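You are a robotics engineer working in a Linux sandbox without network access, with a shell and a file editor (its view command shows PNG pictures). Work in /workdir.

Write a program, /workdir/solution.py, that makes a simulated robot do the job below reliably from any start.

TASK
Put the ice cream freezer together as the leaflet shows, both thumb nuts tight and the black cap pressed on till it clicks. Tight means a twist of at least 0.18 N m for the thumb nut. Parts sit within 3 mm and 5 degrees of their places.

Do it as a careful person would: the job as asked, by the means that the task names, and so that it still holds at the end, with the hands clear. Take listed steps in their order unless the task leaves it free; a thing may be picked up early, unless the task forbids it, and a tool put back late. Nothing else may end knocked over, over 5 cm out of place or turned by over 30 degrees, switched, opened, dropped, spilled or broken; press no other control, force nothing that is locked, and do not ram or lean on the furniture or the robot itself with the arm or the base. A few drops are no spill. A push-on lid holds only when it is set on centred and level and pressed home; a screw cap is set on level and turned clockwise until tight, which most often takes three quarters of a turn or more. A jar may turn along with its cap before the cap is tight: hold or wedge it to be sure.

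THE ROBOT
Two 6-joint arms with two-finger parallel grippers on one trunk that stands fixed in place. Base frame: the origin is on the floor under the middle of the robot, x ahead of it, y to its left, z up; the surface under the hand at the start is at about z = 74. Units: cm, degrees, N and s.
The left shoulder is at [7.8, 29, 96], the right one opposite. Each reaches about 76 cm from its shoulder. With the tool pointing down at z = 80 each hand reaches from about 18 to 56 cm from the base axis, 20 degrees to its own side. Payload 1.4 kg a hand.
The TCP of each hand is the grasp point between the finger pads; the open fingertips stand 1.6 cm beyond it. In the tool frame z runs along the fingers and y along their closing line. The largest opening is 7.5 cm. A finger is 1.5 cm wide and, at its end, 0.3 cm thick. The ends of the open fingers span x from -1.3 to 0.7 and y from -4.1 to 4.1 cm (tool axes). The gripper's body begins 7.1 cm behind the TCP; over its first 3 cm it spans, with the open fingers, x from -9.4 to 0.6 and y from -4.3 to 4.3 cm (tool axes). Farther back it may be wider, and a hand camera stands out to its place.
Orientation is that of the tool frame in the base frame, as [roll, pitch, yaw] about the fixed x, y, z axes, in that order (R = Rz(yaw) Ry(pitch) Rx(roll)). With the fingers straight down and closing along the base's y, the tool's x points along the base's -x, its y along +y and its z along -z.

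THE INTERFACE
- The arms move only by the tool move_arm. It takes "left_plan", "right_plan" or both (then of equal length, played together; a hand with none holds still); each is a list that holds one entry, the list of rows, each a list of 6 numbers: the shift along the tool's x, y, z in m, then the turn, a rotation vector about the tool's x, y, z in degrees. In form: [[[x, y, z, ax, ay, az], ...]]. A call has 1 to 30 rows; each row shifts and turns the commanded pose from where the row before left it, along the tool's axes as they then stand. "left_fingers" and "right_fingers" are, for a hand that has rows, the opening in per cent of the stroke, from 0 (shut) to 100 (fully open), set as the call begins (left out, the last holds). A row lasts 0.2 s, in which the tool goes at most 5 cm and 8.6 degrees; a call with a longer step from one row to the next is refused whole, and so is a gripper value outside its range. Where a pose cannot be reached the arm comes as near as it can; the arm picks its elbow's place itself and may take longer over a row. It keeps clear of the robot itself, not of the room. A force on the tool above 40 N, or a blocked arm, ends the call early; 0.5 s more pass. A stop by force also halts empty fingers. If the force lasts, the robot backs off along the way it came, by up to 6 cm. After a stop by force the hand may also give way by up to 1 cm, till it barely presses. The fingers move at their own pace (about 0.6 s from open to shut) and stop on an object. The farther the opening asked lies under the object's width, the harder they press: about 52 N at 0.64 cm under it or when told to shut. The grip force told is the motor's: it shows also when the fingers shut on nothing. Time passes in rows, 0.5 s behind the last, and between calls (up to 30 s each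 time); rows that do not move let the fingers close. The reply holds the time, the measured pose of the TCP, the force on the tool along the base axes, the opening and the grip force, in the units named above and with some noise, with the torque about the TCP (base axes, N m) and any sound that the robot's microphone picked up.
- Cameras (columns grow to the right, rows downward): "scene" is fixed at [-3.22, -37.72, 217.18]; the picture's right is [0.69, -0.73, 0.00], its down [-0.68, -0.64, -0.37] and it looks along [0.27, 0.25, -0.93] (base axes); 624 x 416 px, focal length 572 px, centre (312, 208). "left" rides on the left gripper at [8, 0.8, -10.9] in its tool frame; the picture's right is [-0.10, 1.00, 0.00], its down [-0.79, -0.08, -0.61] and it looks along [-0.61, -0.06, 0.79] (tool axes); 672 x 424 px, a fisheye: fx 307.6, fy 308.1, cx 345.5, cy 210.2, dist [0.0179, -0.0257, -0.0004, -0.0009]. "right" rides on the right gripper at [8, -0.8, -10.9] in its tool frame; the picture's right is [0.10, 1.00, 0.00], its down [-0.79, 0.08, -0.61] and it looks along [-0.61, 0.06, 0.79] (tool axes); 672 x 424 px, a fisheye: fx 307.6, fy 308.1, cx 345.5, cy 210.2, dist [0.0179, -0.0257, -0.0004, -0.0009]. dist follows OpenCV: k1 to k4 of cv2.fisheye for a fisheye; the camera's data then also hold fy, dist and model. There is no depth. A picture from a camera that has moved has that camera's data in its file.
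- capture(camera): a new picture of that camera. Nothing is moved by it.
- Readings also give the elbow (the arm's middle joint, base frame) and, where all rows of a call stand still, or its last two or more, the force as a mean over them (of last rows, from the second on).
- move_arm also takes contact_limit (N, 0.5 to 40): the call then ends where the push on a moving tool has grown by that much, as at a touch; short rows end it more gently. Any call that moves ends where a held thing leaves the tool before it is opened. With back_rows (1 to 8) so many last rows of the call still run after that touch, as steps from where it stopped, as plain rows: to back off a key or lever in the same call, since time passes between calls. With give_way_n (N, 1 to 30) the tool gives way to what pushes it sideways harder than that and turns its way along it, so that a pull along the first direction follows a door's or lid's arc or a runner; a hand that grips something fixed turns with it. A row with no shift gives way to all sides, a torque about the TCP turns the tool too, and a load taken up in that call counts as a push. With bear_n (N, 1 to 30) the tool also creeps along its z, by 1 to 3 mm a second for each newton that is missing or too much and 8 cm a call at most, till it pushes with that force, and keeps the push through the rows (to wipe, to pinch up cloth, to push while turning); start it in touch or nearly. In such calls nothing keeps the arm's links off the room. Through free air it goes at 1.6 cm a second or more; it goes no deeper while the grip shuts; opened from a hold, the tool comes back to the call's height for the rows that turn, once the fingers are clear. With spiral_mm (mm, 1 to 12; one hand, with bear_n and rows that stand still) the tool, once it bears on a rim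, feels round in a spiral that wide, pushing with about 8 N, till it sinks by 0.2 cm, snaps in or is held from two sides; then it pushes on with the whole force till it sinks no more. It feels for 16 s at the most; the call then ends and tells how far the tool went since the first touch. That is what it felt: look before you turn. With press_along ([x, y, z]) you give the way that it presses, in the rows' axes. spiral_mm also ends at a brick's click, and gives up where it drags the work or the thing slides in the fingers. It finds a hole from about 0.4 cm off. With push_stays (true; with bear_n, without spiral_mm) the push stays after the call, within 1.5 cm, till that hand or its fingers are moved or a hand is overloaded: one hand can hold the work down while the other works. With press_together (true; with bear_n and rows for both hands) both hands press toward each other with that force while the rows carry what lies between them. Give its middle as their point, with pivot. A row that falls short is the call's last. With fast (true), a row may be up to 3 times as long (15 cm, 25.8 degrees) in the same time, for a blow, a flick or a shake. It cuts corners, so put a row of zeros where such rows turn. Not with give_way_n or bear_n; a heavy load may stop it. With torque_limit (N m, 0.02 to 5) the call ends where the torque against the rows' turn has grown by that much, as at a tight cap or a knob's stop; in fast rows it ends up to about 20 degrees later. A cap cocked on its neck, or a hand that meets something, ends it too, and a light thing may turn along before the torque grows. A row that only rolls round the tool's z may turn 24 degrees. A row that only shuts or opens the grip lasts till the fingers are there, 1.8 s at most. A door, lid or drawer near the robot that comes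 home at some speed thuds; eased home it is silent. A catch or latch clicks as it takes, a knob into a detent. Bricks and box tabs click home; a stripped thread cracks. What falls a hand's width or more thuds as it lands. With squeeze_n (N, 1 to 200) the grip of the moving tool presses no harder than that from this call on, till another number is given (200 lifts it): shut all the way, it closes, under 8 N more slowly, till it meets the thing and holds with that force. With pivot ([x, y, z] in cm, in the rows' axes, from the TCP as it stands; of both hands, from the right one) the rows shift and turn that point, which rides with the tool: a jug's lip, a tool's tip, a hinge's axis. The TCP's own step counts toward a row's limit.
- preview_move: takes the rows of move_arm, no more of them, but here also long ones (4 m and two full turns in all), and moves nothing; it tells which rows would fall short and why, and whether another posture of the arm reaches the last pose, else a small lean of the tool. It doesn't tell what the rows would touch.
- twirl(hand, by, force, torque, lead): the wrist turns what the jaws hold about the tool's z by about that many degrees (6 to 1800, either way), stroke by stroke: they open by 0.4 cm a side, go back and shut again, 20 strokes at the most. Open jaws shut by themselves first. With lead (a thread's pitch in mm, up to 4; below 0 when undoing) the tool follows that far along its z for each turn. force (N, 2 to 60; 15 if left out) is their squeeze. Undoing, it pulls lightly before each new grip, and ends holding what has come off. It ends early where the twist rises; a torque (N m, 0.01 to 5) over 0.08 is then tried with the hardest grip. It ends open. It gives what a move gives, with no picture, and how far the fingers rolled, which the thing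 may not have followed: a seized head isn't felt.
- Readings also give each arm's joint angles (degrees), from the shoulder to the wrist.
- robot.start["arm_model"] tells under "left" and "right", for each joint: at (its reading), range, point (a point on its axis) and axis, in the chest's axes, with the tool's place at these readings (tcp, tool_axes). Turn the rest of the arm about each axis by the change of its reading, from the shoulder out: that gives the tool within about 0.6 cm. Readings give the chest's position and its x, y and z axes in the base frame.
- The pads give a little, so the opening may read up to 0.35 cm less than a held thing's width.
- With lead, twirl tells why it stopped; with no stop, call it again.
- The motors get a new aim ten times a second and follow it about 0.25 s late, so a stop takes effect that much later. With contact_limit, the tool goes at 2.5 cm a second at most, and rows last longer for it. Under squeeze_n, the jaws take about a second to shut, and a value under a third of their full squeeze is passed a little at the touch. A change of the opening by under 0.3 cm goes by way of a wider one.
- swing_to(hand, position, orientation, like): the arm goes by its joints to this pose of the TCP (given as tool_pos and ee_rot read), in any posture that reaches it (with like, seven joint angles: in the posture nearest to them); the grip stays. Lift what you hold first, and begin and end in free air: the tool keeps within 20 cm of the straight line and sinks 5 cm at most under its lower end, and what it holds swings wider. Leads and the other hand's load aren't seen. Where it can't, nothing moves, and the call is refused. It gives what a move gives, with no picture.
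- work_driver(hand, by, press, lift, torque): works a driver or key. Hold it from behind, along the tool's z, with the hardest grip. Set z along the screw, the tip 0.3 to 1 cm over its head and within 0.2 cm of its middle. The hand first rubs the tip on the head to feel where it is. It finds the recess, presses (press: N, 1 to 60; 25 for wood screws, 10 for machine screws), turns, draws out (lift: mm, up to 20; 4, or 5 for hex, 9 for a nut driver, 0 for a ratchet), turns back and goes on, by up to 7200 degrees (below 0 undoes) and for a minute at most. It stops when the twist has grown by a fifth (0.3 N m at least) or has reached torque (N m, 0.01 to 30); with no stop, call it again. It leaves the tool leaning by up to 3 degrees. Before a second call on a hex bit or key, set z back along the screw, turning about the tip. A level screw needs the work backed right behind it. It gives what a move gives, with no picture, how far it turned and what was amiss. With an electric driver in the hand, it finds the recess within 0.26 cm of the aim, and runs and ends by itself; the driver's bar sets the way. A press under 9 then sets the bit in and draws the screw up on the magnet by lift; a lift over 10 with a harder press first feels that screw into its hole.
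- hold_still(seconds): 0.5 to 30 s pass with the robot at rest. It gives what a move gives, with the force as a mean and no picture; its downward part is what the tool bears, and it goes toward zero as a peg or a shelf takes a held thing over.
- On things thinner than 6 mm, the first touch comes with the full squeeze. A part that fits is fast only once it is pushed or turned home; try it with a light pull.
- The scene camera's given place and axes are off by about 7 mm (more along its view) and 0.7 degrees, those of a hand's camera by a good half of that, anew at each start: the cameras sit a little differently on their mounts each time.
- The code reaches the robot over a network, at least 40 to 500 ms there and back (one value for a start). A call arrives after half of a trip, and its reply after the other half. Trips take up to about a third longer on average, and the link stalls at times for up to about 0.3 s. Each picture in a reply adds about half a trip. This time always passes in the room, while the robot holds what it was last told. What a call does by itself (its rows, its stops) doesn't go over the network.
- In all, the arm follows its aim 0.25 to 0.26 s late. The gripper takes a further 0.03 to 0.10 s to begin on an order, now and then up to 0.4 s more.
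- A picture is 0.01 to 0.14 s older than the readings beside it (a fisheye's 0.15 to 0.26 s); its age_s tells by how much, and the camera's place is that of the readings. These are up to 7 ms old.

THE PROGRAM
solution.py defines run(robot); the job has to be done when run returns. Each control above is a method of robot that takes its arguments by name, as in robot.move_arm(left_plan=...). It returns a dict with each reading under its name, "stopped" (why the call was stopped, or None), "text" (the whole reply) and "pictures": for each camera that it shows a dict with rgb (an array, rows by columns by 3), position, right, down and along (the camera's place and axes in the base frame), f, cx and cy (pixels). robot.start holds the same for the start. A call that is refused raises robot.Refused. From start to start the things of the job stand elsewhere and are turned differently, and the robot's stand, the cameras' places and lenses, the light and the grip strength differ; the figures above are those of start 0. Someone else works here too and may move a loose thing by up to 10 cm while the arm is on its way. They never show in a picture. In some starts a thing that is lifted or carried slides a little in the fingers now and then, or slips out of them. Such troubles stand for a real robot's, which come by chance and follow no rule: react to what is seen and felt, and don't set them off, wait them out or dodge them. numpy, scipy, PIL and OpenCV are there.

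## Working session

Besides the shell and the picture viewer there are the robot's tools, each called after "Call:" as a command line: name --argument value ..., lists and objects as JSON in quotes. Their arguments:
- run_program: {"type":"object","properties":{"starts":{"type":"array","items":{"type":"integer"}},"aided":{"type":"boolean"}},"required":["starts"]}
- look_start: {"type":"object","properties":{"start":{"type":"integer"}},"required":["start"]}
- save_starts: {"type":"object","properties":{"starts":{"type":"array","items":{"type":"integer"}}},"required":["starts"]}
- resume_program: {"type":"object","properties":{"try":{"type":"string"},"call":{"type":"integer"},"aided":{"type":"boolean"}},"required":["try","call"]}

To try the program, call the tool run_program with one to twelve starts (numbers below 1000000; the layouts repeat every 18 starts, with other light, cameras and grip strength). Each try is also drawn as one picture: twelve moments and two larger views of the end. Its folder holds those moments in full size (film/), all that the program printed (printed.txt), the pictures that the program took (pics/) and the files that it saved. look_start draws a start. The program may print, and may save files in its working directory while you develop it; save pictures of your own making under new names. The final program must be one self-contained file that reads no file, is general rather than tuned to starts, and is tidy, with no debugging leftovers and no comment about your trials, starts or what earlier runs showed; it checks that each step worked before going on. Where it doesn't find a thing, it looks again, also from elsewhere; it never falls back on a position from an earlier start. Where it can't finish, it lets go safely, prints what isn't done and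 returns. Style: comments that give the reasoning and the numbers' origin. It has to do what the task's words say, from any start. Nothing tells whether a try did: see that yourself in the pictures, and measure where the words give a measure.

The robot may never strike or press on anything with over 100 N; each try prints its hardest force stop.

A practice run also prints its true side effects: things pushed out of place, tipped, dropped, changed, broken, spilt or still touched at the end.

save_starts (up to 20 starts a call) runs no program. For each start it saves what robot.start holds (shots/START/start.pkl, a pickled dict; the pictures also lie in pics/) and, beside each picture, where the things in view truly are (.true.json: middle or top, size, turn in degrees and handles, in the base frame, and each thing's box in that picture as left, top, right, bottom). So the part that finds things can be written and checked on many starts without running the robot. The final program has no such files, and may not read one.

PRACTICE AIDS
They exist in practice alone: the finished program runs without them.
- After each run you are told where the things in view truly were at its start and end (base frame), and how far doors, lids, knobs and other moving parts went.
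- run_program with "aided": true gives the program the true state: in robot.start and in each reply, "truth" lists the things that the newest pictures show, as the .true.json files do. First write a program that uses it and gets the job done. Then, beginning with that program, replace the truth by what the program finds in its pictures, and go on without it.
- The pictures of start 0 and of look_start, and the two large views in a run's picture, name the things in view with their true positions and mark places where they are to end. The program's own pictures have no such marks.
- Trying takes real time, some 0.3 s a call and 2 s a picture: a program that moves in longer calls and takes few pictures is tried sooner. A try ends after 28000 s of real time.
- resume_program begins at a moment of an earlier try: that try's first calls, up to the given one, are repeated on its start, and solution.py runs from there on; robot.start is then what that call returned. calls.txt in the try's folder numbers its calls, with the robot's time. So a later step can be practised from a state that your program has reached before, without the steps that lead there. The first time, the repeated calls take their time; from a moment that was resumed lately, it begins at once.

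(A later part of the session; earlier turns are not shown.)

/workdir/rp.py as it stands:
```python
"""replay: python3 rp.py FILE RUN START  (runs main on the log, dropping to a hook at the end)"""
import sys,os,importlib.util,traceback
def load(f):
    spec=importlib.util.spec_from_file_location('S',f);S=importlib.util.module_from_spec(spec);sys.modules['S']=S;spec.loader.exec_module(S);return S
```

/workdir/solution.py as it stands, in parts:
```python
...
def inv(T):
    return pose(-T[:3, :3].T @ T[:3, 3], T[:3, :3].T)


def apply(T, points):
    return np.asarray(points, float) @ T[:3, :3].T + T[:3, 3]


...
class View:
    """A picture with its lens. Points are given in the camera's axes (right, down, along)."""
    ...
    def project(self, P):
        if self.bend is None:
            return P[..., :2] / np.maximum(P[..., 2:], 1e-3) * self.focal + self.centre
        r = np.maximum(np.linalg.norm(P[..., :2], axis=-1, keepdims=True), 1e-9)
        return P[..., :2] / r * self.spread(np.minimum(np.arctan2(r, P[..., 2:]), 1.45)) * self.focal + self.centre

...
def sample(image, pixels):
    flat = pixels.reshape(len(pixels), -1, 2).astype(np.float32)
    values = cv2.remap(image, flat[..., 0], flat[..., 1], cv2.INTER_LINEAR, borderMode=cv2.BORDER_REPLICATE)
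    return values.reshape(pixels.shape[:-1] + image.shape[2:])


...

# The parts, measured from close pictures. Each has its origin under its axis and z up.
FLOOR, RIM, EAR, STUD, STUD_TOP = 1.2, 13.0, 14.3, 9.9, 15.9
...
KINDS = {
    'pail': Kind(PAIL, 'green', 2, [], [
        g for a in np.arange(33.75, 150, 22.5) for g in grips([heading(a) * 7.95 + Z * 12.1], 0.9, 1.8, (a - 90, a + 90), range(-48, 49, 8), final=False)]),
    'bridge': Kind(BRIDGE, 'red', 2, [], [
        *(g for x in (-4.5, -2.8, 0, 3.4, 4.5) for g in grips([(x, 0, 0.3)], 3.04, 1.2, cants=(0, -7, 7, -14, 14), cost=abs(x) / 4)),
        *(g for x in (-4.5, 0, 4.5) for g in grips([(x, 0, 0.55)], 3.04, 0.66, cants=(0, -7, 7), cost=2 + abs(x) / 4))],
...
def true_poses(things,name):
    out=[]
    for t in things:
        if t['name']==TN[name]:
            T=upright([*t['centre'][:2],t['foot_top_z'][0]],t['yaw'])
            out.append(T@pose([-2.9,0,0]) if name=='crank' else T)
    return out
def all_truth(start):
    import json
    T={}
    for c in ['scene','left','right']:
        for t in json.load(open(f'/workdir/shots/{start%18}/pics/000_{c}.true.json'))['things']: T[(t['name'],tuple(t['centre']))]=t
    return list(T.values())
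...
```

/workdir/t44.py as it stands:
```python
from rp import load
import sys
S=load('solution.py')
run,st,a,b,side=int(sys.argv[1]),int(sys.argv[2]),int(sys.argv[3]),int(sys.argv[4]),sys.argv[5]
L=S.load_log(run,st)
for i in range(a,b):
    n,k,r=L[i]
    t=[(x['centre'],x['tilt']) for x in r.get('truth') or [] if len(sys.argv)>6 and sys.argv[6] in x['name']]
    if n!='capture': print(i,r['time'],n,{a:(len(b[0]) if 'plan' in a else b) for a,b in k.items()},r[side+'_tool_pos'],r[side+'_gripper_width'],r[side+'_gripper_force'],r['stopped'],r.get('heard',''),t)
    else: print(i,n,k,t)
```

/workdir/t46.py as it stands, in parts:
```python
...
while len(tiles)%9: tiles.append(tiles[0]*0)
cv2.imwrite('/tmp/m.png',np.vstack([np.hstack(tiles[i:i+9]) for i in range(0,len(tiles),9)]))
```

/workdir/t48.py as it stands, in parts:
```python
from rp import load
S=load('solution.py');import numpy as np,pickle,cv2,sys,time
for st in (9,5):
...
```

```bash
cd /workdir && for s in 3 6 9 13; do echo == $s; grep -vE "^ +(see|try) |at grip|lifted|in hand" runs/034_start$s/dbg.txt | cut -c1-190 | uniq -c -w 22 | head -90; done
```

```text
== 3
      1   survey 0 missing ['bridge']
      1   survey 1 missing ['bridge']
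      1   survey 2 missing []
      1 PICK canister left cost 0.5 lean 20 [55.44 33.04 84.91]
      1       truth cream canister [55.0, 28.7, 80.9] -139.0 2 [75.1, 86.7]
      1 FIT canister cost 0.4 lean 20
      1    # 23 move_arm None {'heard': 'thud'}
      1 DROPPED canister from 14 at [52.3  26.05 98.88] tilt 6
      1       truth cream canister [52.9, 28.4, 79.6] -141.0 0 [74.0, 85.2]
      1 dropped
      1   survey 0 missing ['canister']
      1   survey 1 missing ['canister']
      1   survey 2 missing ['canister']
      1   survey 3 missing []
      1 PICK canister left cost 0.5 lean 20 [52.39 32.89 84.91]
      1       truth cream canister [51.7, 28.4, 80.9] -142.0 3 [75.1, 86.7]
      1 FIT canister cost 0.3 lean 20
      1    # 49 move_arm None {'heard': 'thud'}
      1 DROPPED canister from 13 at [49.72 28.78 98.98] tilt 3
      1       truth cream canister [49.9, 28.3, 79.6] -144.0 0 [74.0, 85.2]
      1 dropped
      1   survey 0 missing ['canister']
      1   survey 1 missing ['canister']
      1   survey 2 missing ['canister']
      1   survey 3 missing ['canister']
      1   survey 4 missing ['canister']
      1   survey 5 missing ['canister']
      1   survey 6 missing ['canister']
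      1   survey 7 missing []
      1 PICK canister left cost 0.5 lean 20 [49.25 32.81 84.91]
      1       truth cream canister [48.9, 28.2, 81.4] -147.0 2 [75.6, 87.2]
      1 FIT canister cost 0.4 lean 20
      1 RECOVERED canister 90
      1 SET DOWN canister [ 53.  40.  74.   0.   0. -15.] cost 0.8 lean 20
      1       truth cream canister [53.0, 39.2, 79.6] -133.0 0 [74.0, 85.2]
      1 PICK dasher right cost 0.7 lean 24 [23.9   7.81 86.95]
      1       truth dasher [23.5, 7.4, 83.9] -62.0 1 [75.9, 91.9]
      1 FIT dasher cost 0.3 lean 24
      1    # 112 move_arm None {'heard': 'thud'}
      1 DROPPED dasher from 16 at [ 26.07   5.97 100.65] tilt 0
      1       truth dasher [20.1, -4.2, 76.7] -11.0 90 [71.8, 81.6]
      1 dropped
      1   survey 0 missing ['dasher']
      1   survey 1 missing []
      1 no hand can take the dasher
      1   survey 0 missing []
      1 no hand can take the dasher
      1   survey 0 missing []
      1 no hand can take the dasher
      1   survey 0 missing []
      1 no hand can take the dasher
      1   survey 0 missing []
      1 no hand can take the dasher
      1   survey 0 missing []
      1 no hand can take the dasher
      1   survey 0 missing []
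      1 no hand can take the dasher
      1   survey 0 missing []
      1 no hand can take the dasher
      1   survey 0 missing []
      1 no hand can take the dasher
      1   survey 0 missing []
      1 no hand can take the dasher
      1   survey 0 missing []
      1 no hand can take the dasher
      1   survey 0 missing []
      1 no hand can take the dasher
      1   survey 0 missing []
      1 no hand can take the dasher
      1 === state dasher1 at call 155
      1 GAVE UP dasher
      1   survey 0 missing ['dasher']
      1   survey 1 missing []
      1 PICK bridge right cost 2.0 lean 24 [ 36.12 -29.96  76.64]
      1       truth bridge [35.3, -30.2, 77.9] -111.0 0 [77.5, 78.4]
      1 FIT bridge cost 0.8 lean 24
      1 RECOVERED bridge 176
      1 there is no room to set the bridge down
      1 FIT bridge cost 0.8 lean 24
      1 RECOVERED bridge 176
      1 there is no room to set the bridge down
      1 FIT bridge cost 0.8 lean 24
      1 RECOVERED bridge 176
      1 there is no room to set the bridge down
      1 FIT bridge cost 0.8 lean 24
      1 RECOVERED bridge 176
      1 there is no room to set the bridge down
      1 FIT bridge cost 0.8 lean 24
      1 RECOVERED bridge 176
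      1 there is no room to set the bridge down
== 6
      1   survey 0 missing []
      1 PICK canister left cost 0.1 lean 8 [46.13 34.47 84.87]
      1       truth cream canister [45.3, 38.3, 81.4] -37.0 1 [75.7, 87.1]
      1 FIT canister cost 0.0 lean 8
      1    # 15 move_arm None {'heard': 'thud'}
      1 DROPPED canister from 15 at [43.59 35.6  98.91] tilt 7
      1       truth cream canister [46.5, 38.2, 79.6] -38.0 0 [74.0, 85.2]
      1 dropped
      1   survey 0 missing ['canister']
      1   survey 1 missing ['canister']
      1   survey 2 missing ['canister']
      1   survey 3 missing ['canister']
      1   survey 4 missing ['canister']
      1   survey 5 missing []
      1 PICK canister left cost 0.1 lean 8 [46.98 34.35 84.86]
      1       truth cream canister [46.2, 38.0, 81.3] -38.0 1 [75.6, 87.0]
      1 FIT canister cost 0.0 lean 8
      1    # 46 move_arm None {'heard': 'thud'}
      1 DROPPED canister from 11 at [44.57 37.78 98.94] tilt 8
      1       truth cream canister [60.0, 37.1, 78.0] -92.0 90 [72.4, 83.6]
      1 dropped
      1   survey 0 missing ['canister']
      1   survey 1 missing []
      1 PICK canister left cost 18.1 lean 21 [59.4  36.34 80.6 ]
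      1       truth cream canister [59.6, 36.9, 79.2] -94.0 91 [73.7, 84.8]
      1 SET DOWN canister [ 24.04 -11.04  77.99  24.19  90.26 -46.72] cost 5.5 lean 16
      1 PICK canister right cost 3.9 lean 47 [ 34.25 -16.11  78.36]
      1    # 76 move_arm None {'right hand out of reach, approached as far as the arm can': 'row 12 (row 12: joint 4 at its end (1 is at the shoulder); short by 0.9 cm and 3.0 degrees)'}
      1 the right arm was stopped: right hand out of reach, approached as far as the arm can
      1 PICK canister right cost 4.2 lean 47 [ 28.92 -21.37  78.69]
      1       truth cream canister [28.5, -15.0, 79.7] -133.0 87 [73.8, 85.6]
      1 FIT canister cost 1.4 lean 42
      1 RECOVERED canister 87
      1 SET DOWN canister [ 28. -15.  74.  -0.   0.  45.] cost 1.8 lean 42
      1       truth cream canister [28.3, -14.8, 79.6] 20.0 0 [74.0, 85.2]
      1 PICK dasher left cost 0.6 lean 20 [56.65 16.95 86.92]
      1       truth dasher [56.9, 16.9, 84.2] 116.0 1 [76.2, 92.1]
      1 FIT dasher cost 0.3 lean 19
      1 DROPPED dasher from 4 at [56.32 17.07 95.28] tilt 6
      1       truth dasher [56.5, 17.1, 81.9] 116.0 0 [74.0, 89.8]
      1 dropped
      1   survey 0 missing ['dasher']
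      1   survey 1 missing []
      1 PICK dasher left cost 0.6 lean 20 [55.96 17.22 86.93]
      1       truth dasher [56.0, 17.2, 83.6] 116.0 1 [75.6, 91.5]
      1 FIT dasher cost 0.3 lean 20
      1 DROPPED dasher from 4 at [55.2  17.33 94.62] tilt 4
      1       truth dasher [48.7, 7.3, 76.7] 148.0 90 [71.8, 81.6]
      1 dropped
      1   survey 0 missing []
      1 PICK dasher left cost 5.0 lean 34 [46.24  3.21 77.  ]
      1       truth dasher [48.4, 7.3, 78.3] 147.0 89 [73.2, 83.3]
      1 FIT dasher cost 2.1 lean 57
      1 RECOVERED dasher 146
      1 SET DOWN dasher [ 43.  35.  74.   0.  -0. -45.] cost 1.9 lean 57
      1    route short by -0.3750071780567559
      1       truth dasher [43.3, 35.0, 81.9] -134.0 0 [74.0, 89.8]
      1 PICK bridge right cost 5.2 lean 40 [ 54.5  -20.52  76.55]
      1       truth bridge [54.3, -17.2, 77.1] -91.0 1 [76.5, 77.7]
      1 FIT bridge cost 2.4 lean 40
      1 RECOVERED bridge 168
      1 there is no room to set the bridge down
      1 FIT bridge cost 2.4 lean 40
      1 RECOVERED bridge 168
      1 there is no room to set the bridge down
      1 FIT bridge cost 2.4 lean 40
      1 RECOVERED bridge 168
      1 there is no room to set the bridge down
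      1 FIT bridge cost 2.4 lean 40
      1 RECOVERED bridge 168
      1 there is no room to set the bridge down
      1 FIT bridge cost 2.4 lean 40
      1 RECOVERED bridge 168
      1 there is no room to set the bridge down
      1 FIT bridge cost 2.4 lean 40
      1 RECOVERED bridge 168
      1 there is no room to set the bridge down
      1 FIT bridge cost 2.4 lean 40
      1 RECOVERED bridge 168
      1 there is no room to set the bridge down
      1 FIT bridge cost 2.4 lean 40
      1 RECOVERED bridge 168
      1 there is no room to set the bridge down
      1 FIT bridge cost 2.4 lean 40
      1 RECOVERED bridge 168
      1 there is no room to set the bridge down
      1 FIT bridge cost 2.4 lean 40
      1 RECOVERED bridge 168
      1 there is no room to set the bridge down
      1 FIT bridge cost 2.4 lean 40
== 9
      1   survey 0 missing ['lid']
      1   survey 1 missing ['lid']
      1   survey 2 missing []
      1 PICK canister left cost 2.0 lean 36 [61.65 11.32 84.88]
      1       truth cream canister [61.1, 15.8, 80.1] -166.0 3 [74.2, 85.9]
      1 FIT canister cost 0.7 lean 36
      1    # 23 move_arm None {'heard': 'thud'}
      1 DROPPED canister from 14 at [ 56.77  16.96 100.27] tilt 8
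      1       truth cream canister [61.9, -1.4, 78.0] 79.0 90 [73.3, 82.7]
      1 dropped
      1   survey 0 missing ['canister']
      1   survey 1 missing []
      1 PICK canister right cost 17.6 lean 34 [60.62 -5.51 80.27]
      1       truth cream canister [60.9, -4.0, 78.4] 78.0 91 [73.1, 83.6]
      1 SET DOWN canister [ 29.04 -16.04  77.99  12.46  94.64 -58.11] cost 4.7 lean 17
      1   survey 0 missing ['canister']
      1   survey 1 missing ['canister']
      1   survey 2 missing []
      1 PICK canister right cost 3.8 lean 45 [ 33.8  -26.56  78.48]
      1       truth cream canister [32.9, -20.0, 79.5] 45.0 85 [74.9, 84.1]
      1 SET DOWN canister [ 28. -15.  74.  -0.   0.  60.] cost 1.8 lean 42
      1 PICK canister left cost 0.2 lean 12 [ 30.56 -11.9   84.91]
      1       truth cream canister [27.7, -13.9, 81.3] 143.0 1 [75.6, 87.0]
      1 FIT canister cost 0.1 lean 12
      1    # 95 move_arm None {'heard': 'thud'}
      1 DROPPED canister from 18 at [32.66 -4.86 98.94] tilt 9
      1       truth cream canister [38.5, -24.0, 78.0] -146.0 90 [72.8, 83.2]
      1 dropped
      1   survey 0 missing []
      1 PICK canister right cost 5.5 lean 46 [ 38.52 -30.75  78.46]
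      1       truth cream canister [38.8, -24.2, 79.5] -153.0 86 [73.7, 85.4]
      1 SET DOWN canister [ 28. -15.  74.  -0.   0.  45.] cost 1.8 lean 42
      1 PICK canister left cost 0.2 lean 12 [ 30.6  -11.83  84.91]
      1       truth cream canister [27.6, -13.9, 81.3] -111.0 1 [75.5, 87.0]
      1 FIT canister cost 0.1 lean 12
      1 RECOVERED canister 129
      1 SET DOWN canister [ 48.  40.  74.  -0.   0. 105.] cost 0.2 lean 12
      1       truth cream canister [47.4, 40.4, 79.6] -50.0 0 [74.0, 85.2]
      1 PICK dasher left cost 0.4 lean 12 [26.2  40.18 86.9 ]
      1       truth dasher [26.0, 40.7, 84.3] -99.0 0 [76.4, 92.2]
      1 FIT dasher cost 0.3 lean 12
      1    # 149 move_arm None {'heard': 'thud'}
      1 DROPPED dasher from 14 at [ 27.86  38.36 100.84] tilt 4
      1       truth dasher [37.9, 47.0, 76.7] -40.0 90 [71.8, 81.6]
      1 dropped
      1   survey 0 missing []
      1 PICK dasher left cost 14.7 lean 10 [41.2  50.38 76.97]
      1       truth dasher [38.2, 47.1, 78.7] -41.0 89 [73.7, 83.7]
      1 SET DOWN dasher [  28.   -15.    74.     0.     0.  -112.5] cost 4.1 lean 80
      1 PICK dasher left cost 0.4 lean 16 [ 27.74 -14.55  86.9 ]
      1       truth dasher [27.5, -14.2, 83.4] 158.0 2 [75.3, 91.4]
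      1 FIT dasher cost 0.2 lean 16
      1    # 188 move_arm None {'heard': 'thud'}
      1 DROPPED dasher from 18 at [ 35.54   1.02 101.05] tilt 7
      1       truth dasher [24.8, -1.3, 77.5] 40.0 90 [74.0, 81.0]
      1 dropped
      1   survey 0 missing ['dasher']
      1   survey 1 missing ['dasher']
      1   survey 2 missing ['dasher']
      1   survey 3 missing ['dasher']
      1   survey 4 missing ['dasher']
      1   survey 5 missing ['dasher']
      1   survey 6 missing ['dasher']
      1   survey 7 missing ['dasher']
      1   survey 8 missing ['dasher']
      1   survey 9 missing ['dasher']
      1   survey 10 missing ['dasher']
      1   survey 11 missing ['dasher']
      1   survey 12 missing ['dasher']
      1   survey 0 missing ['dasher']
      1   survey 1 missing ['dasher']
      1   survey 2 missing ['dasher']
      1   survey 3 missing ['dasher']
      1   survey 4 missing ['dasher']
      1   survey 5 missing ['dasher']
      1   survey 6 missing ['dasher']
      1   survey 7 missing ['dasher']
      1   survey 8 missing ['dasher']
      1   survey 9 missing ['dasher']
      1   survey 10 missing ['dasher']
      1   survey 11 missing ['dasher']
      1   survey 12 missing ['dasher']
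      1   survey 0 missing ['dasher']
      1   survey 1 missing ['dasher']
      1   survey 2 missing ['dasher']
      1   survey 3 missing ['dasher']
      1   survey 4 missing ['dasher']
      1   survey 5 missing ['dasher']
      1   survey 6 missing ['dasher']
      1   survey 7 missing ['dasher']
== 13
      1   survey 0 missing ['canister', 'lid']
      1   survey 1 missing []
      1 PICK canister left cost 1.2 lean 32 [43.07 38.35 84.93]
      1       truth cream canister [40.3, 41.9, 81.8] 103.0 1 [76.2, 87.5]
      1 FIT canister cost 0.7 lean 31
      1    # 19 move_arm None {'heard': 'thud'}
      1 DROPPED canister from 20 at [ 53.49  25.94 100.88] tilt 1
      1       truth cream canister [50.6, 30.3, 79.6] 69.0 0 [74.0, 85.2]
      1 dropped
      1   survey 0 missing ['canister']
      1   survey 1 missing ['canister']
      1   survey 2 missing ['canister']
      1   survey 3 missing []
      1 PICK canister left cost 1.2 lean 32 [51.53 34.13 84.89]
      1 the dasher is not where it was
      1   survey 0 missing ['dasher']
      1   survey 1 missing []
      1 PICK canister left cost 1.3 lean 32 [51.4  26.45 84.9 ]
      1       truth cream canister [49.8, 30.3, 81.2] 71.0 1 [75.5, 86.9]
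      1 FIT canister cost 0.7 lean 32
      1    # 53 move_arm None {'heard': 'thud'}
      1 DROPPED canister from 18 at [53.25 23.19 99.74] tilt 1
      1       truth cream canister [41.5, 34.8, 78.0] 64.0 90 [72.4, 83.6]
      1 dropped
      1   survey 0 missing ['canister']
      1   survey 1 missing ['canister']
      1   survey 2 missing ['canister']
      1   survey 3 missing []
      1 PICK canister left cost 5.7 lean 54 [39.56 40.03 80.36]
      1 the dasher is not where it was
      1   survey 0 missing []
      1 PICK canister left cost 6.8 lean 46 [39.93 40.75 78.51]
      1       truth cream canister [41.2, 34.9, 79.8] 71.0 86 [74.0, 85.7]
      1 FIT canister cost 1.0 lean 42
      1 RECOVERED canister 81
      1 SET DOWN canister [ 33. -15.  74.   0.   0. -60.] cost 2.2 lean 42
      1       truth cream canister [32.0, -15.3, 79.6] -91.0 0 [74.0, 85.2]
      1 PICK dasher left cost 4.7 lean 36 [32.04 15.02 77.05]
      1       truth dasher [33.8, 18.3, 79.1] 146.0 89 [74.0, 84.2]
      1 FIT dasher cost 2.0 lean 56
      1    # 101 move_arm None {'heard': 'thud'}
      1 DROPPED dasher from 16 at [36.67 13.79 95.42] tilt 50
      1       truth dasher [38.7, 4.5, 76.7] 168.0 90 [71.8, 81.6]
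      1 dropped
      1   survey 0 missing ['dasher']
      1   survey 1 missing []
      1 PICK dasher right cost 18.6 lean 6 [38.71  0.25 77.04]
      1       truth dasher [38.5, 4.4, 78.4] 168.0 89 [73.4, 83.4]
      1 SET DOWN dasher [  28.     22.9    76.65   41.77  100.84 -100.84] cost 5.7 lean 5
      1    # 126 move_arm None {'heard': 'thud, thud'}
      1   survey 0 missing ['dasher']
      1   survey 1 missing ['dasher']
      1   survey 2 missing ['dasher']
      1   survey 3 missing ['dasher']
      1   survey 4 missing ['dasher']
      1   survey 5 missing ['dasher']
      1   survey 6 missing ['dasher']
      1   survey 7 missing ['dasher']
      1   survey 8 missing ['dasher']
      1   survey 9 missing ['dasher']
      1   survey 10 missing ['dasher']
      1   survey 0 missing ['dasher']
      1   survey 1 missing ['dasher']
      1   survey 2 missing ['dasher']
      1   survey 3 missing ['dasher']
      1   survey 4 missing ['dasher']
      1   survey 5 missing ['dasher']
      1   survey 6 missing ['dasher']
      1   survey 7 missing ['dasher']
      1   survey 8 missing ['dasher']
      1   survey 9 missing ['dasher']
      1   survey 10 missing ['dasher']
      1   survey 0 missing ['dasher']
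      1   survey 1 missing ['dasher']
      1   survey 2 missing ['dasher']
      1   survey 3 missing ['dasher']
      1   survey 4 missing ['dasher']
      1   survey 5 missing ['dasher']
      1   survey 6 missing ['dasher']
      1   survey 7 missing ['dasher']
      1   survey 8 missing ['dasher']
      1   survey 9 missing ['dasher']
      1   survey 10 missing ['dasher']
      1 === state dasher1 at call 249
      1 GAVE UP dasher
      1 PICK bridge right cost 10.3 lean 41 [ 63.63 -26.41  76.55]
      1       truth bridge [63.4, -23.3, 78.6] -95.0 1 [77.9, 79.3]
      1 FIT bridge cost 4.1 lean 41
      1 RECOVERED bridge 263
      1 SET DOWN bridge [38.  30.  74.6  0.   0.  67.5] cost 109.7 lean 41
```

```bash
cd /workdir && grep -A75 -m2 "DROPPED canister" runs/034_start3/dbg.txt | sed -n '1,140p' | cut -c1-150 | grep -E "try|survey|DROP" | head -100; python3 t44.py 34 13 118 128 right dasher
```

```text
DROPPED canister from 14 at [52.3  26.05 98.88] tilt 6
     try canister 0.82 1 [53.08 28.77 74.    0.    0.    0.  ] -> 0.00 [0.72 0.   0.71]
     try canister 0.70 1 [ 48.24  30.85  78.    12.56  89.36 -12.56] -> 0.00 [0.   0.   0.15]
     try canister 0.70 1 [  58.99   27.77   78.   -118.71   16.68  118.71] -> 0.00 [0.   0.   0.15]
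     try canister 0.68 0 [53.08 29.31 74.    0.    0.    0.  ] -> 0.00 [0.7  0.   0.73]
     try canister 0.37 0 [  67.81    5.76   78.   -125.24    4.37  125.24] -> 0.00 [0.41]
     try canister 0.37 0 [56.65  6.54 78.    3.14 89.96 -3.14] -> 0.00 [0.57 0.   0.23]
     try canister 0.36 0 [62.23  6.15 74.    0.    0.    0.  ] -> 0.00 [0.34]
     try canister 0.34 0 [ 54.79  29.57  78.   -25.07  87.44  25.07] -> 0.00 [0.54]
     try canister 0.34 0 [  64.28   35.5    78.    109.16   31.3  -109.16] -> 0.00 [0.5]
     try canister 0.29 1 [ 65.03  14.36  78.    61.86  73.72 -61.86] -> 0.00 [0.51]
     try canister 0.29 1 [ 66.97   3.34  78.   -76.58  64.26  76.58] -> 0.00 [0.52]
     try canister 0.28 1 [ 57.12  22.26  78.   -79.46  62.08  79.46] -> 0.00 [0.]
  survey 0 missing ['canister']
     try canister 0.82 1 [53.08 28.77 74.01  0.03 -0.02  0.01] -> 0.00 [0.71 0.62 0.   0.   0.74]
     try canister 0.70 1 [ 48.24  30.85  78.01  12.57  89.35 -12.53] -> 0.00 [0.   0.15 0.   0.   0.18]
     try canister 0.70 1 [  58.99   27.77   78.01 -118.71   16.65  118.69] -> 0.00 [0.   0.08 0.   0.   0.12]
     try canister 0.68 0 [53.09 29.31 73.99  0.01  0.   -0.01] -> 0.00 [0.78 0.62 0.   0.   0.71]
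     try canister 0.51 4 [53.08 29.31 74.    0.    0.    0.  ] -> 0.00 [0.62 0.   0.   0.72 0.75]
     try canister 0.38 4 [ 59.78   0.05  78.   -49.78  79.66  49.78] -> 0.00 [0.39]
     try canister 0.38 4 [ 64.68  10.11  78.    87.95  54.96 -87.95] -> 0.00 [0.4]
     try canister 0.37 0 [  67.82    5.76   77.99 -125.23    4.38  125.23] -> 0.00 [0.41]
     try canister 0.37 0 [56.65  6.54 77.99  3.16 89.96 -3.15] -> 0.00 [0.56 0.28 0.56 0.   0.22]
     try canister 0.36 0 [62.23  6.15 73.99  0.01  0.   -0.01] -> 0.00 [0.37]
     try canister 0.36 3 [62.23  6.15 74.    0.    0.    0.  ] -> 0.00 [0.34]
     try canister 0.36 3 [  67.81    5.76   78.   -125.24    4.37  125.24] -> 0.00 [0.39]
  survey 1 missing ['canister']
     try canister 0.82 1 [53.07 28.78 74.01  0.03 -0.02  0.02] -> 0.00 [0.72 0.64 0.66 0.63 0.   0.   0.76]
     try canister 0.70 1 [ 48.23  30.85  78.01  12.57  89.35 -12.51] -> 0.00 [0.   0.09 0.23 0.14 0.   0.   0.13]
     try canister 0.70 1 [  58.98   27.77   78.01 -118.72   16.62  118.7 ] -> 0.00 [0.   0.1  0.21 0.09 0.   0.   0.13]
     try canister 0.68 0 [53.07 29.32 73.99  0.02  0.    0.02] -> 0.00 [0.76 0.61 0.65 0.64 0.   0.   0.68]
     try canister 0.62 6 [53.08 29.31 74.    0.    0.    0.  ] -> 0.00 [0.61 0.71 0.63 0.   0.   0.71 0.76]
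     try canister 0.61 5 [53.08 29.31 74.    0.    0.    0.  ] -> 0.00 [0.63 0.61 0.63 0.   0.   0.72 0.74]
     try canister 0.51 4 [53.07 29.31 74.    0.01  0.02  0.  ] -> 0.00 [0.62 0.61 0.68 0.   0.   0.7  0.73]
     try canister 0.38 4 [ 59.77   0.05  77.99 -49.77  79.67  49.79] -> 0.00 [0.37]
     try canister 0.38 4 [ 64.68  10.11  77.99  87.95  54.98 -87.96] -> 0.00 [0.4]
     try canister 0.37 5 [  67.81    5.76   78.   -125.24    4.37  125.24] -> 0.00 [0.39]
     try canister 0.37 5 [56.65  6.54 78.    3.14 89.96 -3.14] -> 0.00 [0.58 0.24 0.24 0.57 0.   0.2  0.54]
     try canister 0.37 0 [  67.81    5.78   77.99 -125.24    4.33  125.25] -> 0.00 [0.4]
  survey 2 missing ['canister']
     try canister 0.82 1 [53.08 28.77 74.    0.    0.    0.  ] -> 0.81 [0.72 0.87 0.   0.61 0.65 0.63 0.   0.   0.77]
     try canister 0.78 8 [ 69.28  10.1   78.    73.68  66.34 -73.68] -> 0.00 [0.8  0.38 0.34 0.38 0.36 0.38 0.   0.34 0.39]
     try canister 0.78 8 [ 68.11  -1.03  78.   -64.84  72.01  64.84] -> 0.00 [0.87 0.35 0.32 0.36 0.36 0.36 0.   0.17 0.37]
     try canister 0.77 3 [  21.93   60.62   78.    120.95   12.71 -120.95] -> 0.00 [0.]
     try canister 0.77 3 [10.99 58.3  78.   -9.42 89.64  9.42] -> 0.00 [0.]
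     try canister 0.70 1 [ 48.24  30.85  78.    12.56  89.36 -12.56] -> 0.00 [0.   0.05 0.   0.08 0.21 0.12 0.   0.   0.15]
     try canister 0.70 1 [  58.99   27.77   78.   -118.71   16.68  118.71] -> 0.00 [0.   0.07 0.   0.13 0.23 0.12 0.   0.   0.16]
     try canister 0.67 7 [ 21.35  52.64  78.    73.68  66.34 -73.68] -> 0.00 [0. 0. 0. 0. 0. 0. 0. 0. 0.]
     try canister 0.67 7 [ 20.18  41.51  78.   -64.84  72.01  64.84] -> 0.00 [0. 0. 0. 0. 0. 0. 0. 0. 0.]
     try canister 0.66 0 [ 76.04  10.13  78.    67.81  70.22 -67.81] -> 0.00 [0.9  0.13 0.91 0.12 0.93 0.18 0.91 0.   0.28]
     try canister 0.66 0 [ 76.43  -1.05  78.   -70.75  68.32  70.75] -> 0.00 [0.92 0.15 0.93 0.12 0.93 0.16 0.9  0.   0.17]
  survey 3 missing []
DROPPED canister from 13 at [49.72 28.78 98.98] tilt 3
     try canister 0.72 0 [49.85 28.77 74.    0.    0.    0.  ] -> 0.00 [0.72 0.   0.7 ]
     try canister 0.69 1 [49.85 28.77 74.    0.    0.    0.  ] -> 0.00 [0.71 0.   0.71]
     try canister 0.63 1 [  49.4    31.4    78.    111.63   27.83 -111.63] -> 0.00 [0.   0.   0.12]
     try canister 0.63 1 [ 39.52  26.14  78.   -21.95  88.04  21.95] -> 0.00 [0.   0.   0.13]
     try canister 0.52 1 [44.84 29.55 78.    6.28 89.84 -6.28] -> 0.00 [0.63 0.   0.17]
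     try canister 0.52 1 [  55.93   27.99   78.   -123.13    8.61  123.13] -> 0.00 [0.   0.   0.14]
     try canister 0.47 1 [  55.86   28.86   78.    120.95   12.71 -120.95] -> 0.00 [0.   0.   0.17]
     try canister 0.47 1 [44.91 26.53 78.   -9.42 89.64  9.42] -> 0.00 [0.67 0.   0.22]
     try canister 0.34 0 [ 66.58   2.2   78.   -73.68  66.34  73.68] -> 0.00 [0.88 0.   0.35]
     try canister 0.34 0 [ 65.42  13.33  78.    64.84  72.01 -64.84] -> 0.00 [0.85 0.   0.42]
     try canister 0.25 0 [ 44.73  26.49  78.   -18.82  88.56  18.82] -> 0.00 [0.5]
     try canister 0.25 0 [  54.96   31.04   78.    114.04   24.24 -114.04] -> 0.00 [0.48]
  survey 0 missing ['canister']
     try canister 0.72 0 [49.81 28.78 73.99  0.    0.    0.03] -> 0.00 [0.72 0.63 0.   0.   0.71]
     try canister 0.69 1 [49.81 28.78 74.    0.   -0.    0.03] -> 0.00 [0.71 0.62 0.   0.   0.69]
     try canister 0.63 1 [  49.37   31.41   78.    111.61   27.86 -111.61] -> 0.00 [0.   0.04 0.11 0.   0.1 ]
     try canister 0.63 1 [ 39.49  26.15  78.   -21.97  88.04  21.98] -> 0.00 [0.   0.01 0.17 0.   0.15]
     try canister 0.52 4 [49.85 28.77 74.    0.    0.    0.  ] -> 0.00 [0.62 0.   0.   0.72 0.75]
     try canister 0.52 1 [44.81 29.55 78.    6.26 89.84 -6.26] -> 0.00 [0.6  0.12 0.   0.   0.18]
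     try canister 0.52 1 [  55.89   28.     78.   -123.15    8.58  123.14] -> 0.00 [0.   0.11 0.   0.   0.14]
     try canister 0.47 1 [  55.83   28.87   78.    120.94   12.74 -120.93] -> 0.00 [0.   0.08 0.   0.   0.17]
     try canister 0.47 1 [44.88 26.54 78.   -9.44 89.64  9.45] -> 0.00 [0.67 0.07 0.1  0.   0.22]
     try canister 0.34 0 [ 66.57   2.23  77.99 -73.7   66.32  73.71] -> 0.00 [0.88 0.46 0.89 0.   0.34]
     try canister 0.34 0 [ 65.39  13.35  77.99  64.82  72.03 -64.82] -> 0.00 [0.85 0.47 0.85 0.   0.42]
     try canister 0.33 3 [ 66.58   2.2   78.   -73.68  66.34  73.68] -> 0.00 [0.88 0.45 0.   0.35 0.87]
  survey 1 missing ['canister']
     try canister 0.75 5 [ 40.5   53.21  78.    67.81  70.22 -67.81] -> 0.00 [0. 0. 0. 0. 0. 0. 0.]
     try canister 0.75 5 [ 40.89  42.02  78.   -70.75  68.32  70.75] -> 0.00 [0. 0. 0. 0. 0. 0. 0.]
     try canister 0.73 6 [49.85 28.77 74.    0.    0.    0.  ] -> 0.00 [0.77 0.   0.62 0.   0.   0.71 0.75]
     try canister 0.72 0 [49.81 28.78 73.99  0.01  0.    0.04] -> 0.00 [0.72 0.76 0.   0.61 0.   0.   0.7 ]
     try canister 0.69 1 [49.81 28.78 74.    0.01  0.    0.03] -> 0.00 [0.7  0.77 0.   0.63 0.   0.   0.76]
     try canister 0.63 1 [  49.36   31.41   78.    111.61   27.87 -111.61] -> 0.00 [0.   0.03 0.03 0.05 0.13 0.   0.12]
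     try canister 0.63 1 [ 39.48  26.15  78.   -21.97  88.04  21.98] -> 0.00 [0.   0.06 0.04 0.06 0.16 0.   0.16]
     try canister 0.54 5 [39.08 48.15 74.    0.    0.    0.  ] -> 0.00 [0.]
     try canister 0.52 4 [49.84 28.77 74.01  0.01  0.01  0.  ] -> 0.00 [0.63 0.76 0.   0.   0.   0.72 0.74]
     try canister 0.52 1 [44.8  29.56 78.    6.26 89.84 -6.25] -> 0.00 [0.61 0.04 0.   0.1  0.   0.   0.19]
     try canister 0.52 1 [  55.89   28.01   78.   -123.14    8.57  123.15] -> 0.00 [0.   0.05 0.   0.11 0.   0.   0.14]
     try canister 0.47 1 [  55.82   28.87   78.    120.94   12.75 -120.94] -> 0.00 [0.   0.01 0.   0.06 0.1  0.   0.16]
  survey 2 missing ['canister']
     try canister 0.74 5 [ 40.5   53.21  78.    67.81  70.22 -67.81] -> 0.00 [0. 0. 0. 0. 0. 0. 0. 0. 0.]
     try canister 0.74 5 [ 40.89  42.02  78.   -70.75  68.32  70.75] -> 0.00 [0. 0. 0. 0. 0. 0. 0. 0. 0.]
     try canister 0.73 6 [49.85 28.77 74.    0.    0.    0.  ] -> 0.00 [0.77 0.68 0.72 0.   0.62 0.   0.   0.71 0.79]
     try canister 0.72 0 [49.85 28.77 74.    0.    0.    0.  ] -> 0.00 [0.73 0.68 0.74 0.77 0.   0.62 0.   0.   0.71]
     try canister 0.71 7 [49.85 28.77 74.    0.    0.    0.  ] -> 0.00 [0.67 0.67 0.77 0.   0.63 0.   0.   0.7  0.73]
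     try canister 0.69 1 [49.85 28.77 74.    0.    0.    0.  ] -> 0.00 [0.72 0.68 0.71 0.76 0.   0.62 0.   0.   0.74]
     try canister 0.66 1 [  49.4    31.4    78.    111.63   27.83 -111.63] -> 0.00 [0.   0.03 0.1  0.04 0.02 0.03 0.09 0.   0.12]
     try canister 0.66 1 [ 39.52  26.14  78.   -21.95  88.04  21.95] -> 0.00 [0.   0.05 0.14 0.06 0.04 0.03 0.15 0.   0.15]
118 343.5 move_arm {'right_plan': 3} [37.73, -0.05, 77.52] 3.0 0.5 None  [([38.7, 4.5, 76.7], 90)]
119 344.9 move_arm {'right_plan': 2, 'squeeze_n': 200, 'right_fingers': 0.0} [37.74, -0.06, 77.51] 0.91 53.6 None  [([38.7, 4.6, 76.7], 90)]
120 346.6 move_arm {'right_plan': 5} [37.64, -0.34, 79.31] 0.91 53.4 None  [([38.5, 4.4, 78.4], 89)]
121 capture {'camera': 'right'} [([38.5, 4.4, 78.4], 89)]
122 353.2 move_arm {'right_plan': 17} [27.33, 9.76, 80.19] 0.91 53.0 None  [([27.2, 14.6, 79.1], 90)]
123 capture {'camera': 'right'} [([27.2, 14.6, 79.1], 90)]
124 356.5 move_arm {'right_plan': 9} [27.19, 10.01, 77.71] 0.91 52.7 None  [([27.1, 14.8, 76.7], 90)]
125 357.9 move_arm {'right_plan': 3} [27.27, 9.98, 77.76] 0.91 53.2 None  [([27.1, 14.8, 76.7], 90)]
126 360.2 move_arm {'right_plan': 2, 'squeeze_n': 200, 'right_fingers': 40.0} [27.32, 9.93, 77.76] 3.02 0.1 None thud, thud [([51.8, -7.0, 4.4], 106)]
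127 362.1 move_arm {'right_plan': 6} [27.24, 9.67, 82.2] 3.02 0.1 None  [([58.7, -6.8, 2.7], 90)]
```

View /workdir/runs/034_start13/film.png

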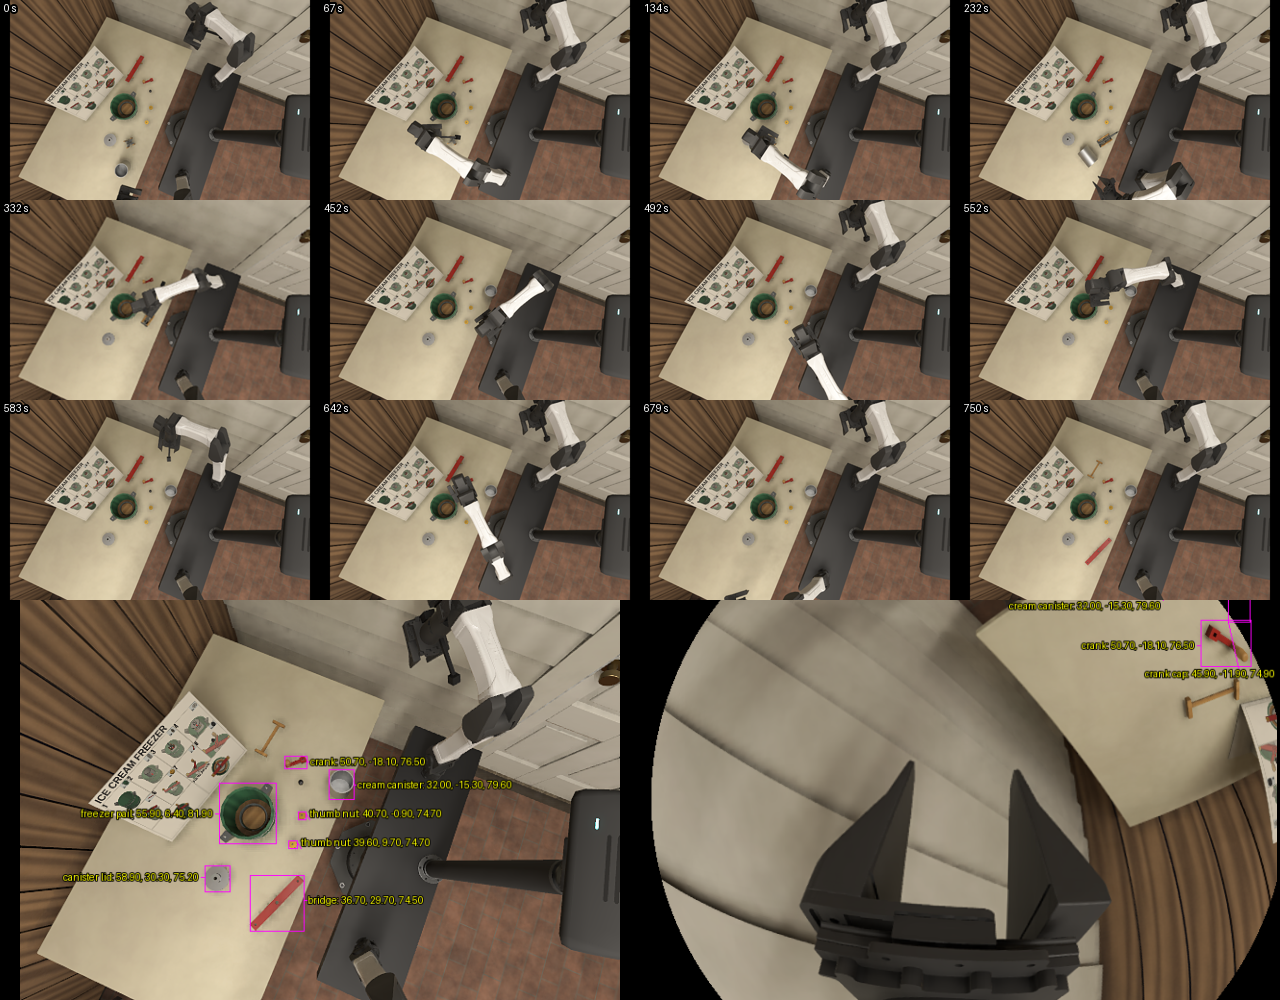

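```bash
cd /workdir && cat > t49.py <<'E'
from rp import load
S=load('solution.py');import numpy as np,pickle,cv2,sys
tiles=[]
for st in [s for s in range(18) if s!=15]:
    start=pickle.load(open(f'shots/{st}/start.pkl','rb'));v=S.View(start['pictures']['scene'])
    G=np.stack(np.meshgrid(np.arange(100,-70,-0.6),np.arange(110,0,-0.6)),-1);G=np.dstack([G[...,1],G[...,0],G[...,0]*0+74])
    im=np.ascontiguousarray(S.sample(v.rgb,v.project(S.apply(S.inv(v.pose),G)))[:,:,::-1])
    P=np.vstack([S.apply(T,S.KINDS[n].mesh.points) for n in S.TN for T in S.true_poses(S.all_truth(st),n)]);lo,hi=P.min(0),P.max(0)
    f=lambda x,y:(int((100-y)/0.6),int((110-x)/0.6))
    cv2.rectangle(im,f(*lo[:2]),f(*hi[:2]),(0,255,0),1);cv2.rectangle(im,f(28,-25),f(53,40),(0,0,255),1);cv2.putText(im,str(st),(5,20),0,0.6,(0,255,255),2);tiles.append(im)
    print(st,lo[:2],hi[:2])
while len(tiles)%5: tiles.append(tiles[0]*0)
cv2.imwrite('/tmp/m.png',np.vstack([np.hstack(tiles[i:i+5]) for i in range(0,len(tiles),5)]))
E
python3 t49.py
```

```text
0 [ 21.43 -33.04] [65.86 44.56]
1 [ 26.44 -25.46] [67.09 58.72]
2 [ 30.72 -29.43] [61.57 56.15]
3 [ 20.61 -41.27] [60.1  39.46]
4 [ 30.34 -30.86] [66.2  52.28]
5 [ 25.38 -21.18] [64.66 54.76]
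6 [ 23.4 -28.4] [60.34 47.66]
7 [ 32.85 -41.17] [67.59 44.76]
8 [ 27.41 -25.87] [62.51 56.6 ]
9 [ 22.93 -23.75] [66.8  60.36]
10 [ 24.94 -29.3 ] [67.39 48.19]
11 [ 35.24 -19.88] [73.1  51.76]
12 [ 24.95 -36.65] [56.09 47.85]
13 [ 37.   -34.38] [65.98 46.2 ]
14 [ 32.94 -28.39] [75.47 61.26]
16 [ 22.2  -22.37] [59.59 60.86]
17 [ 30.44 -34.18] [58.88 47.06]
```

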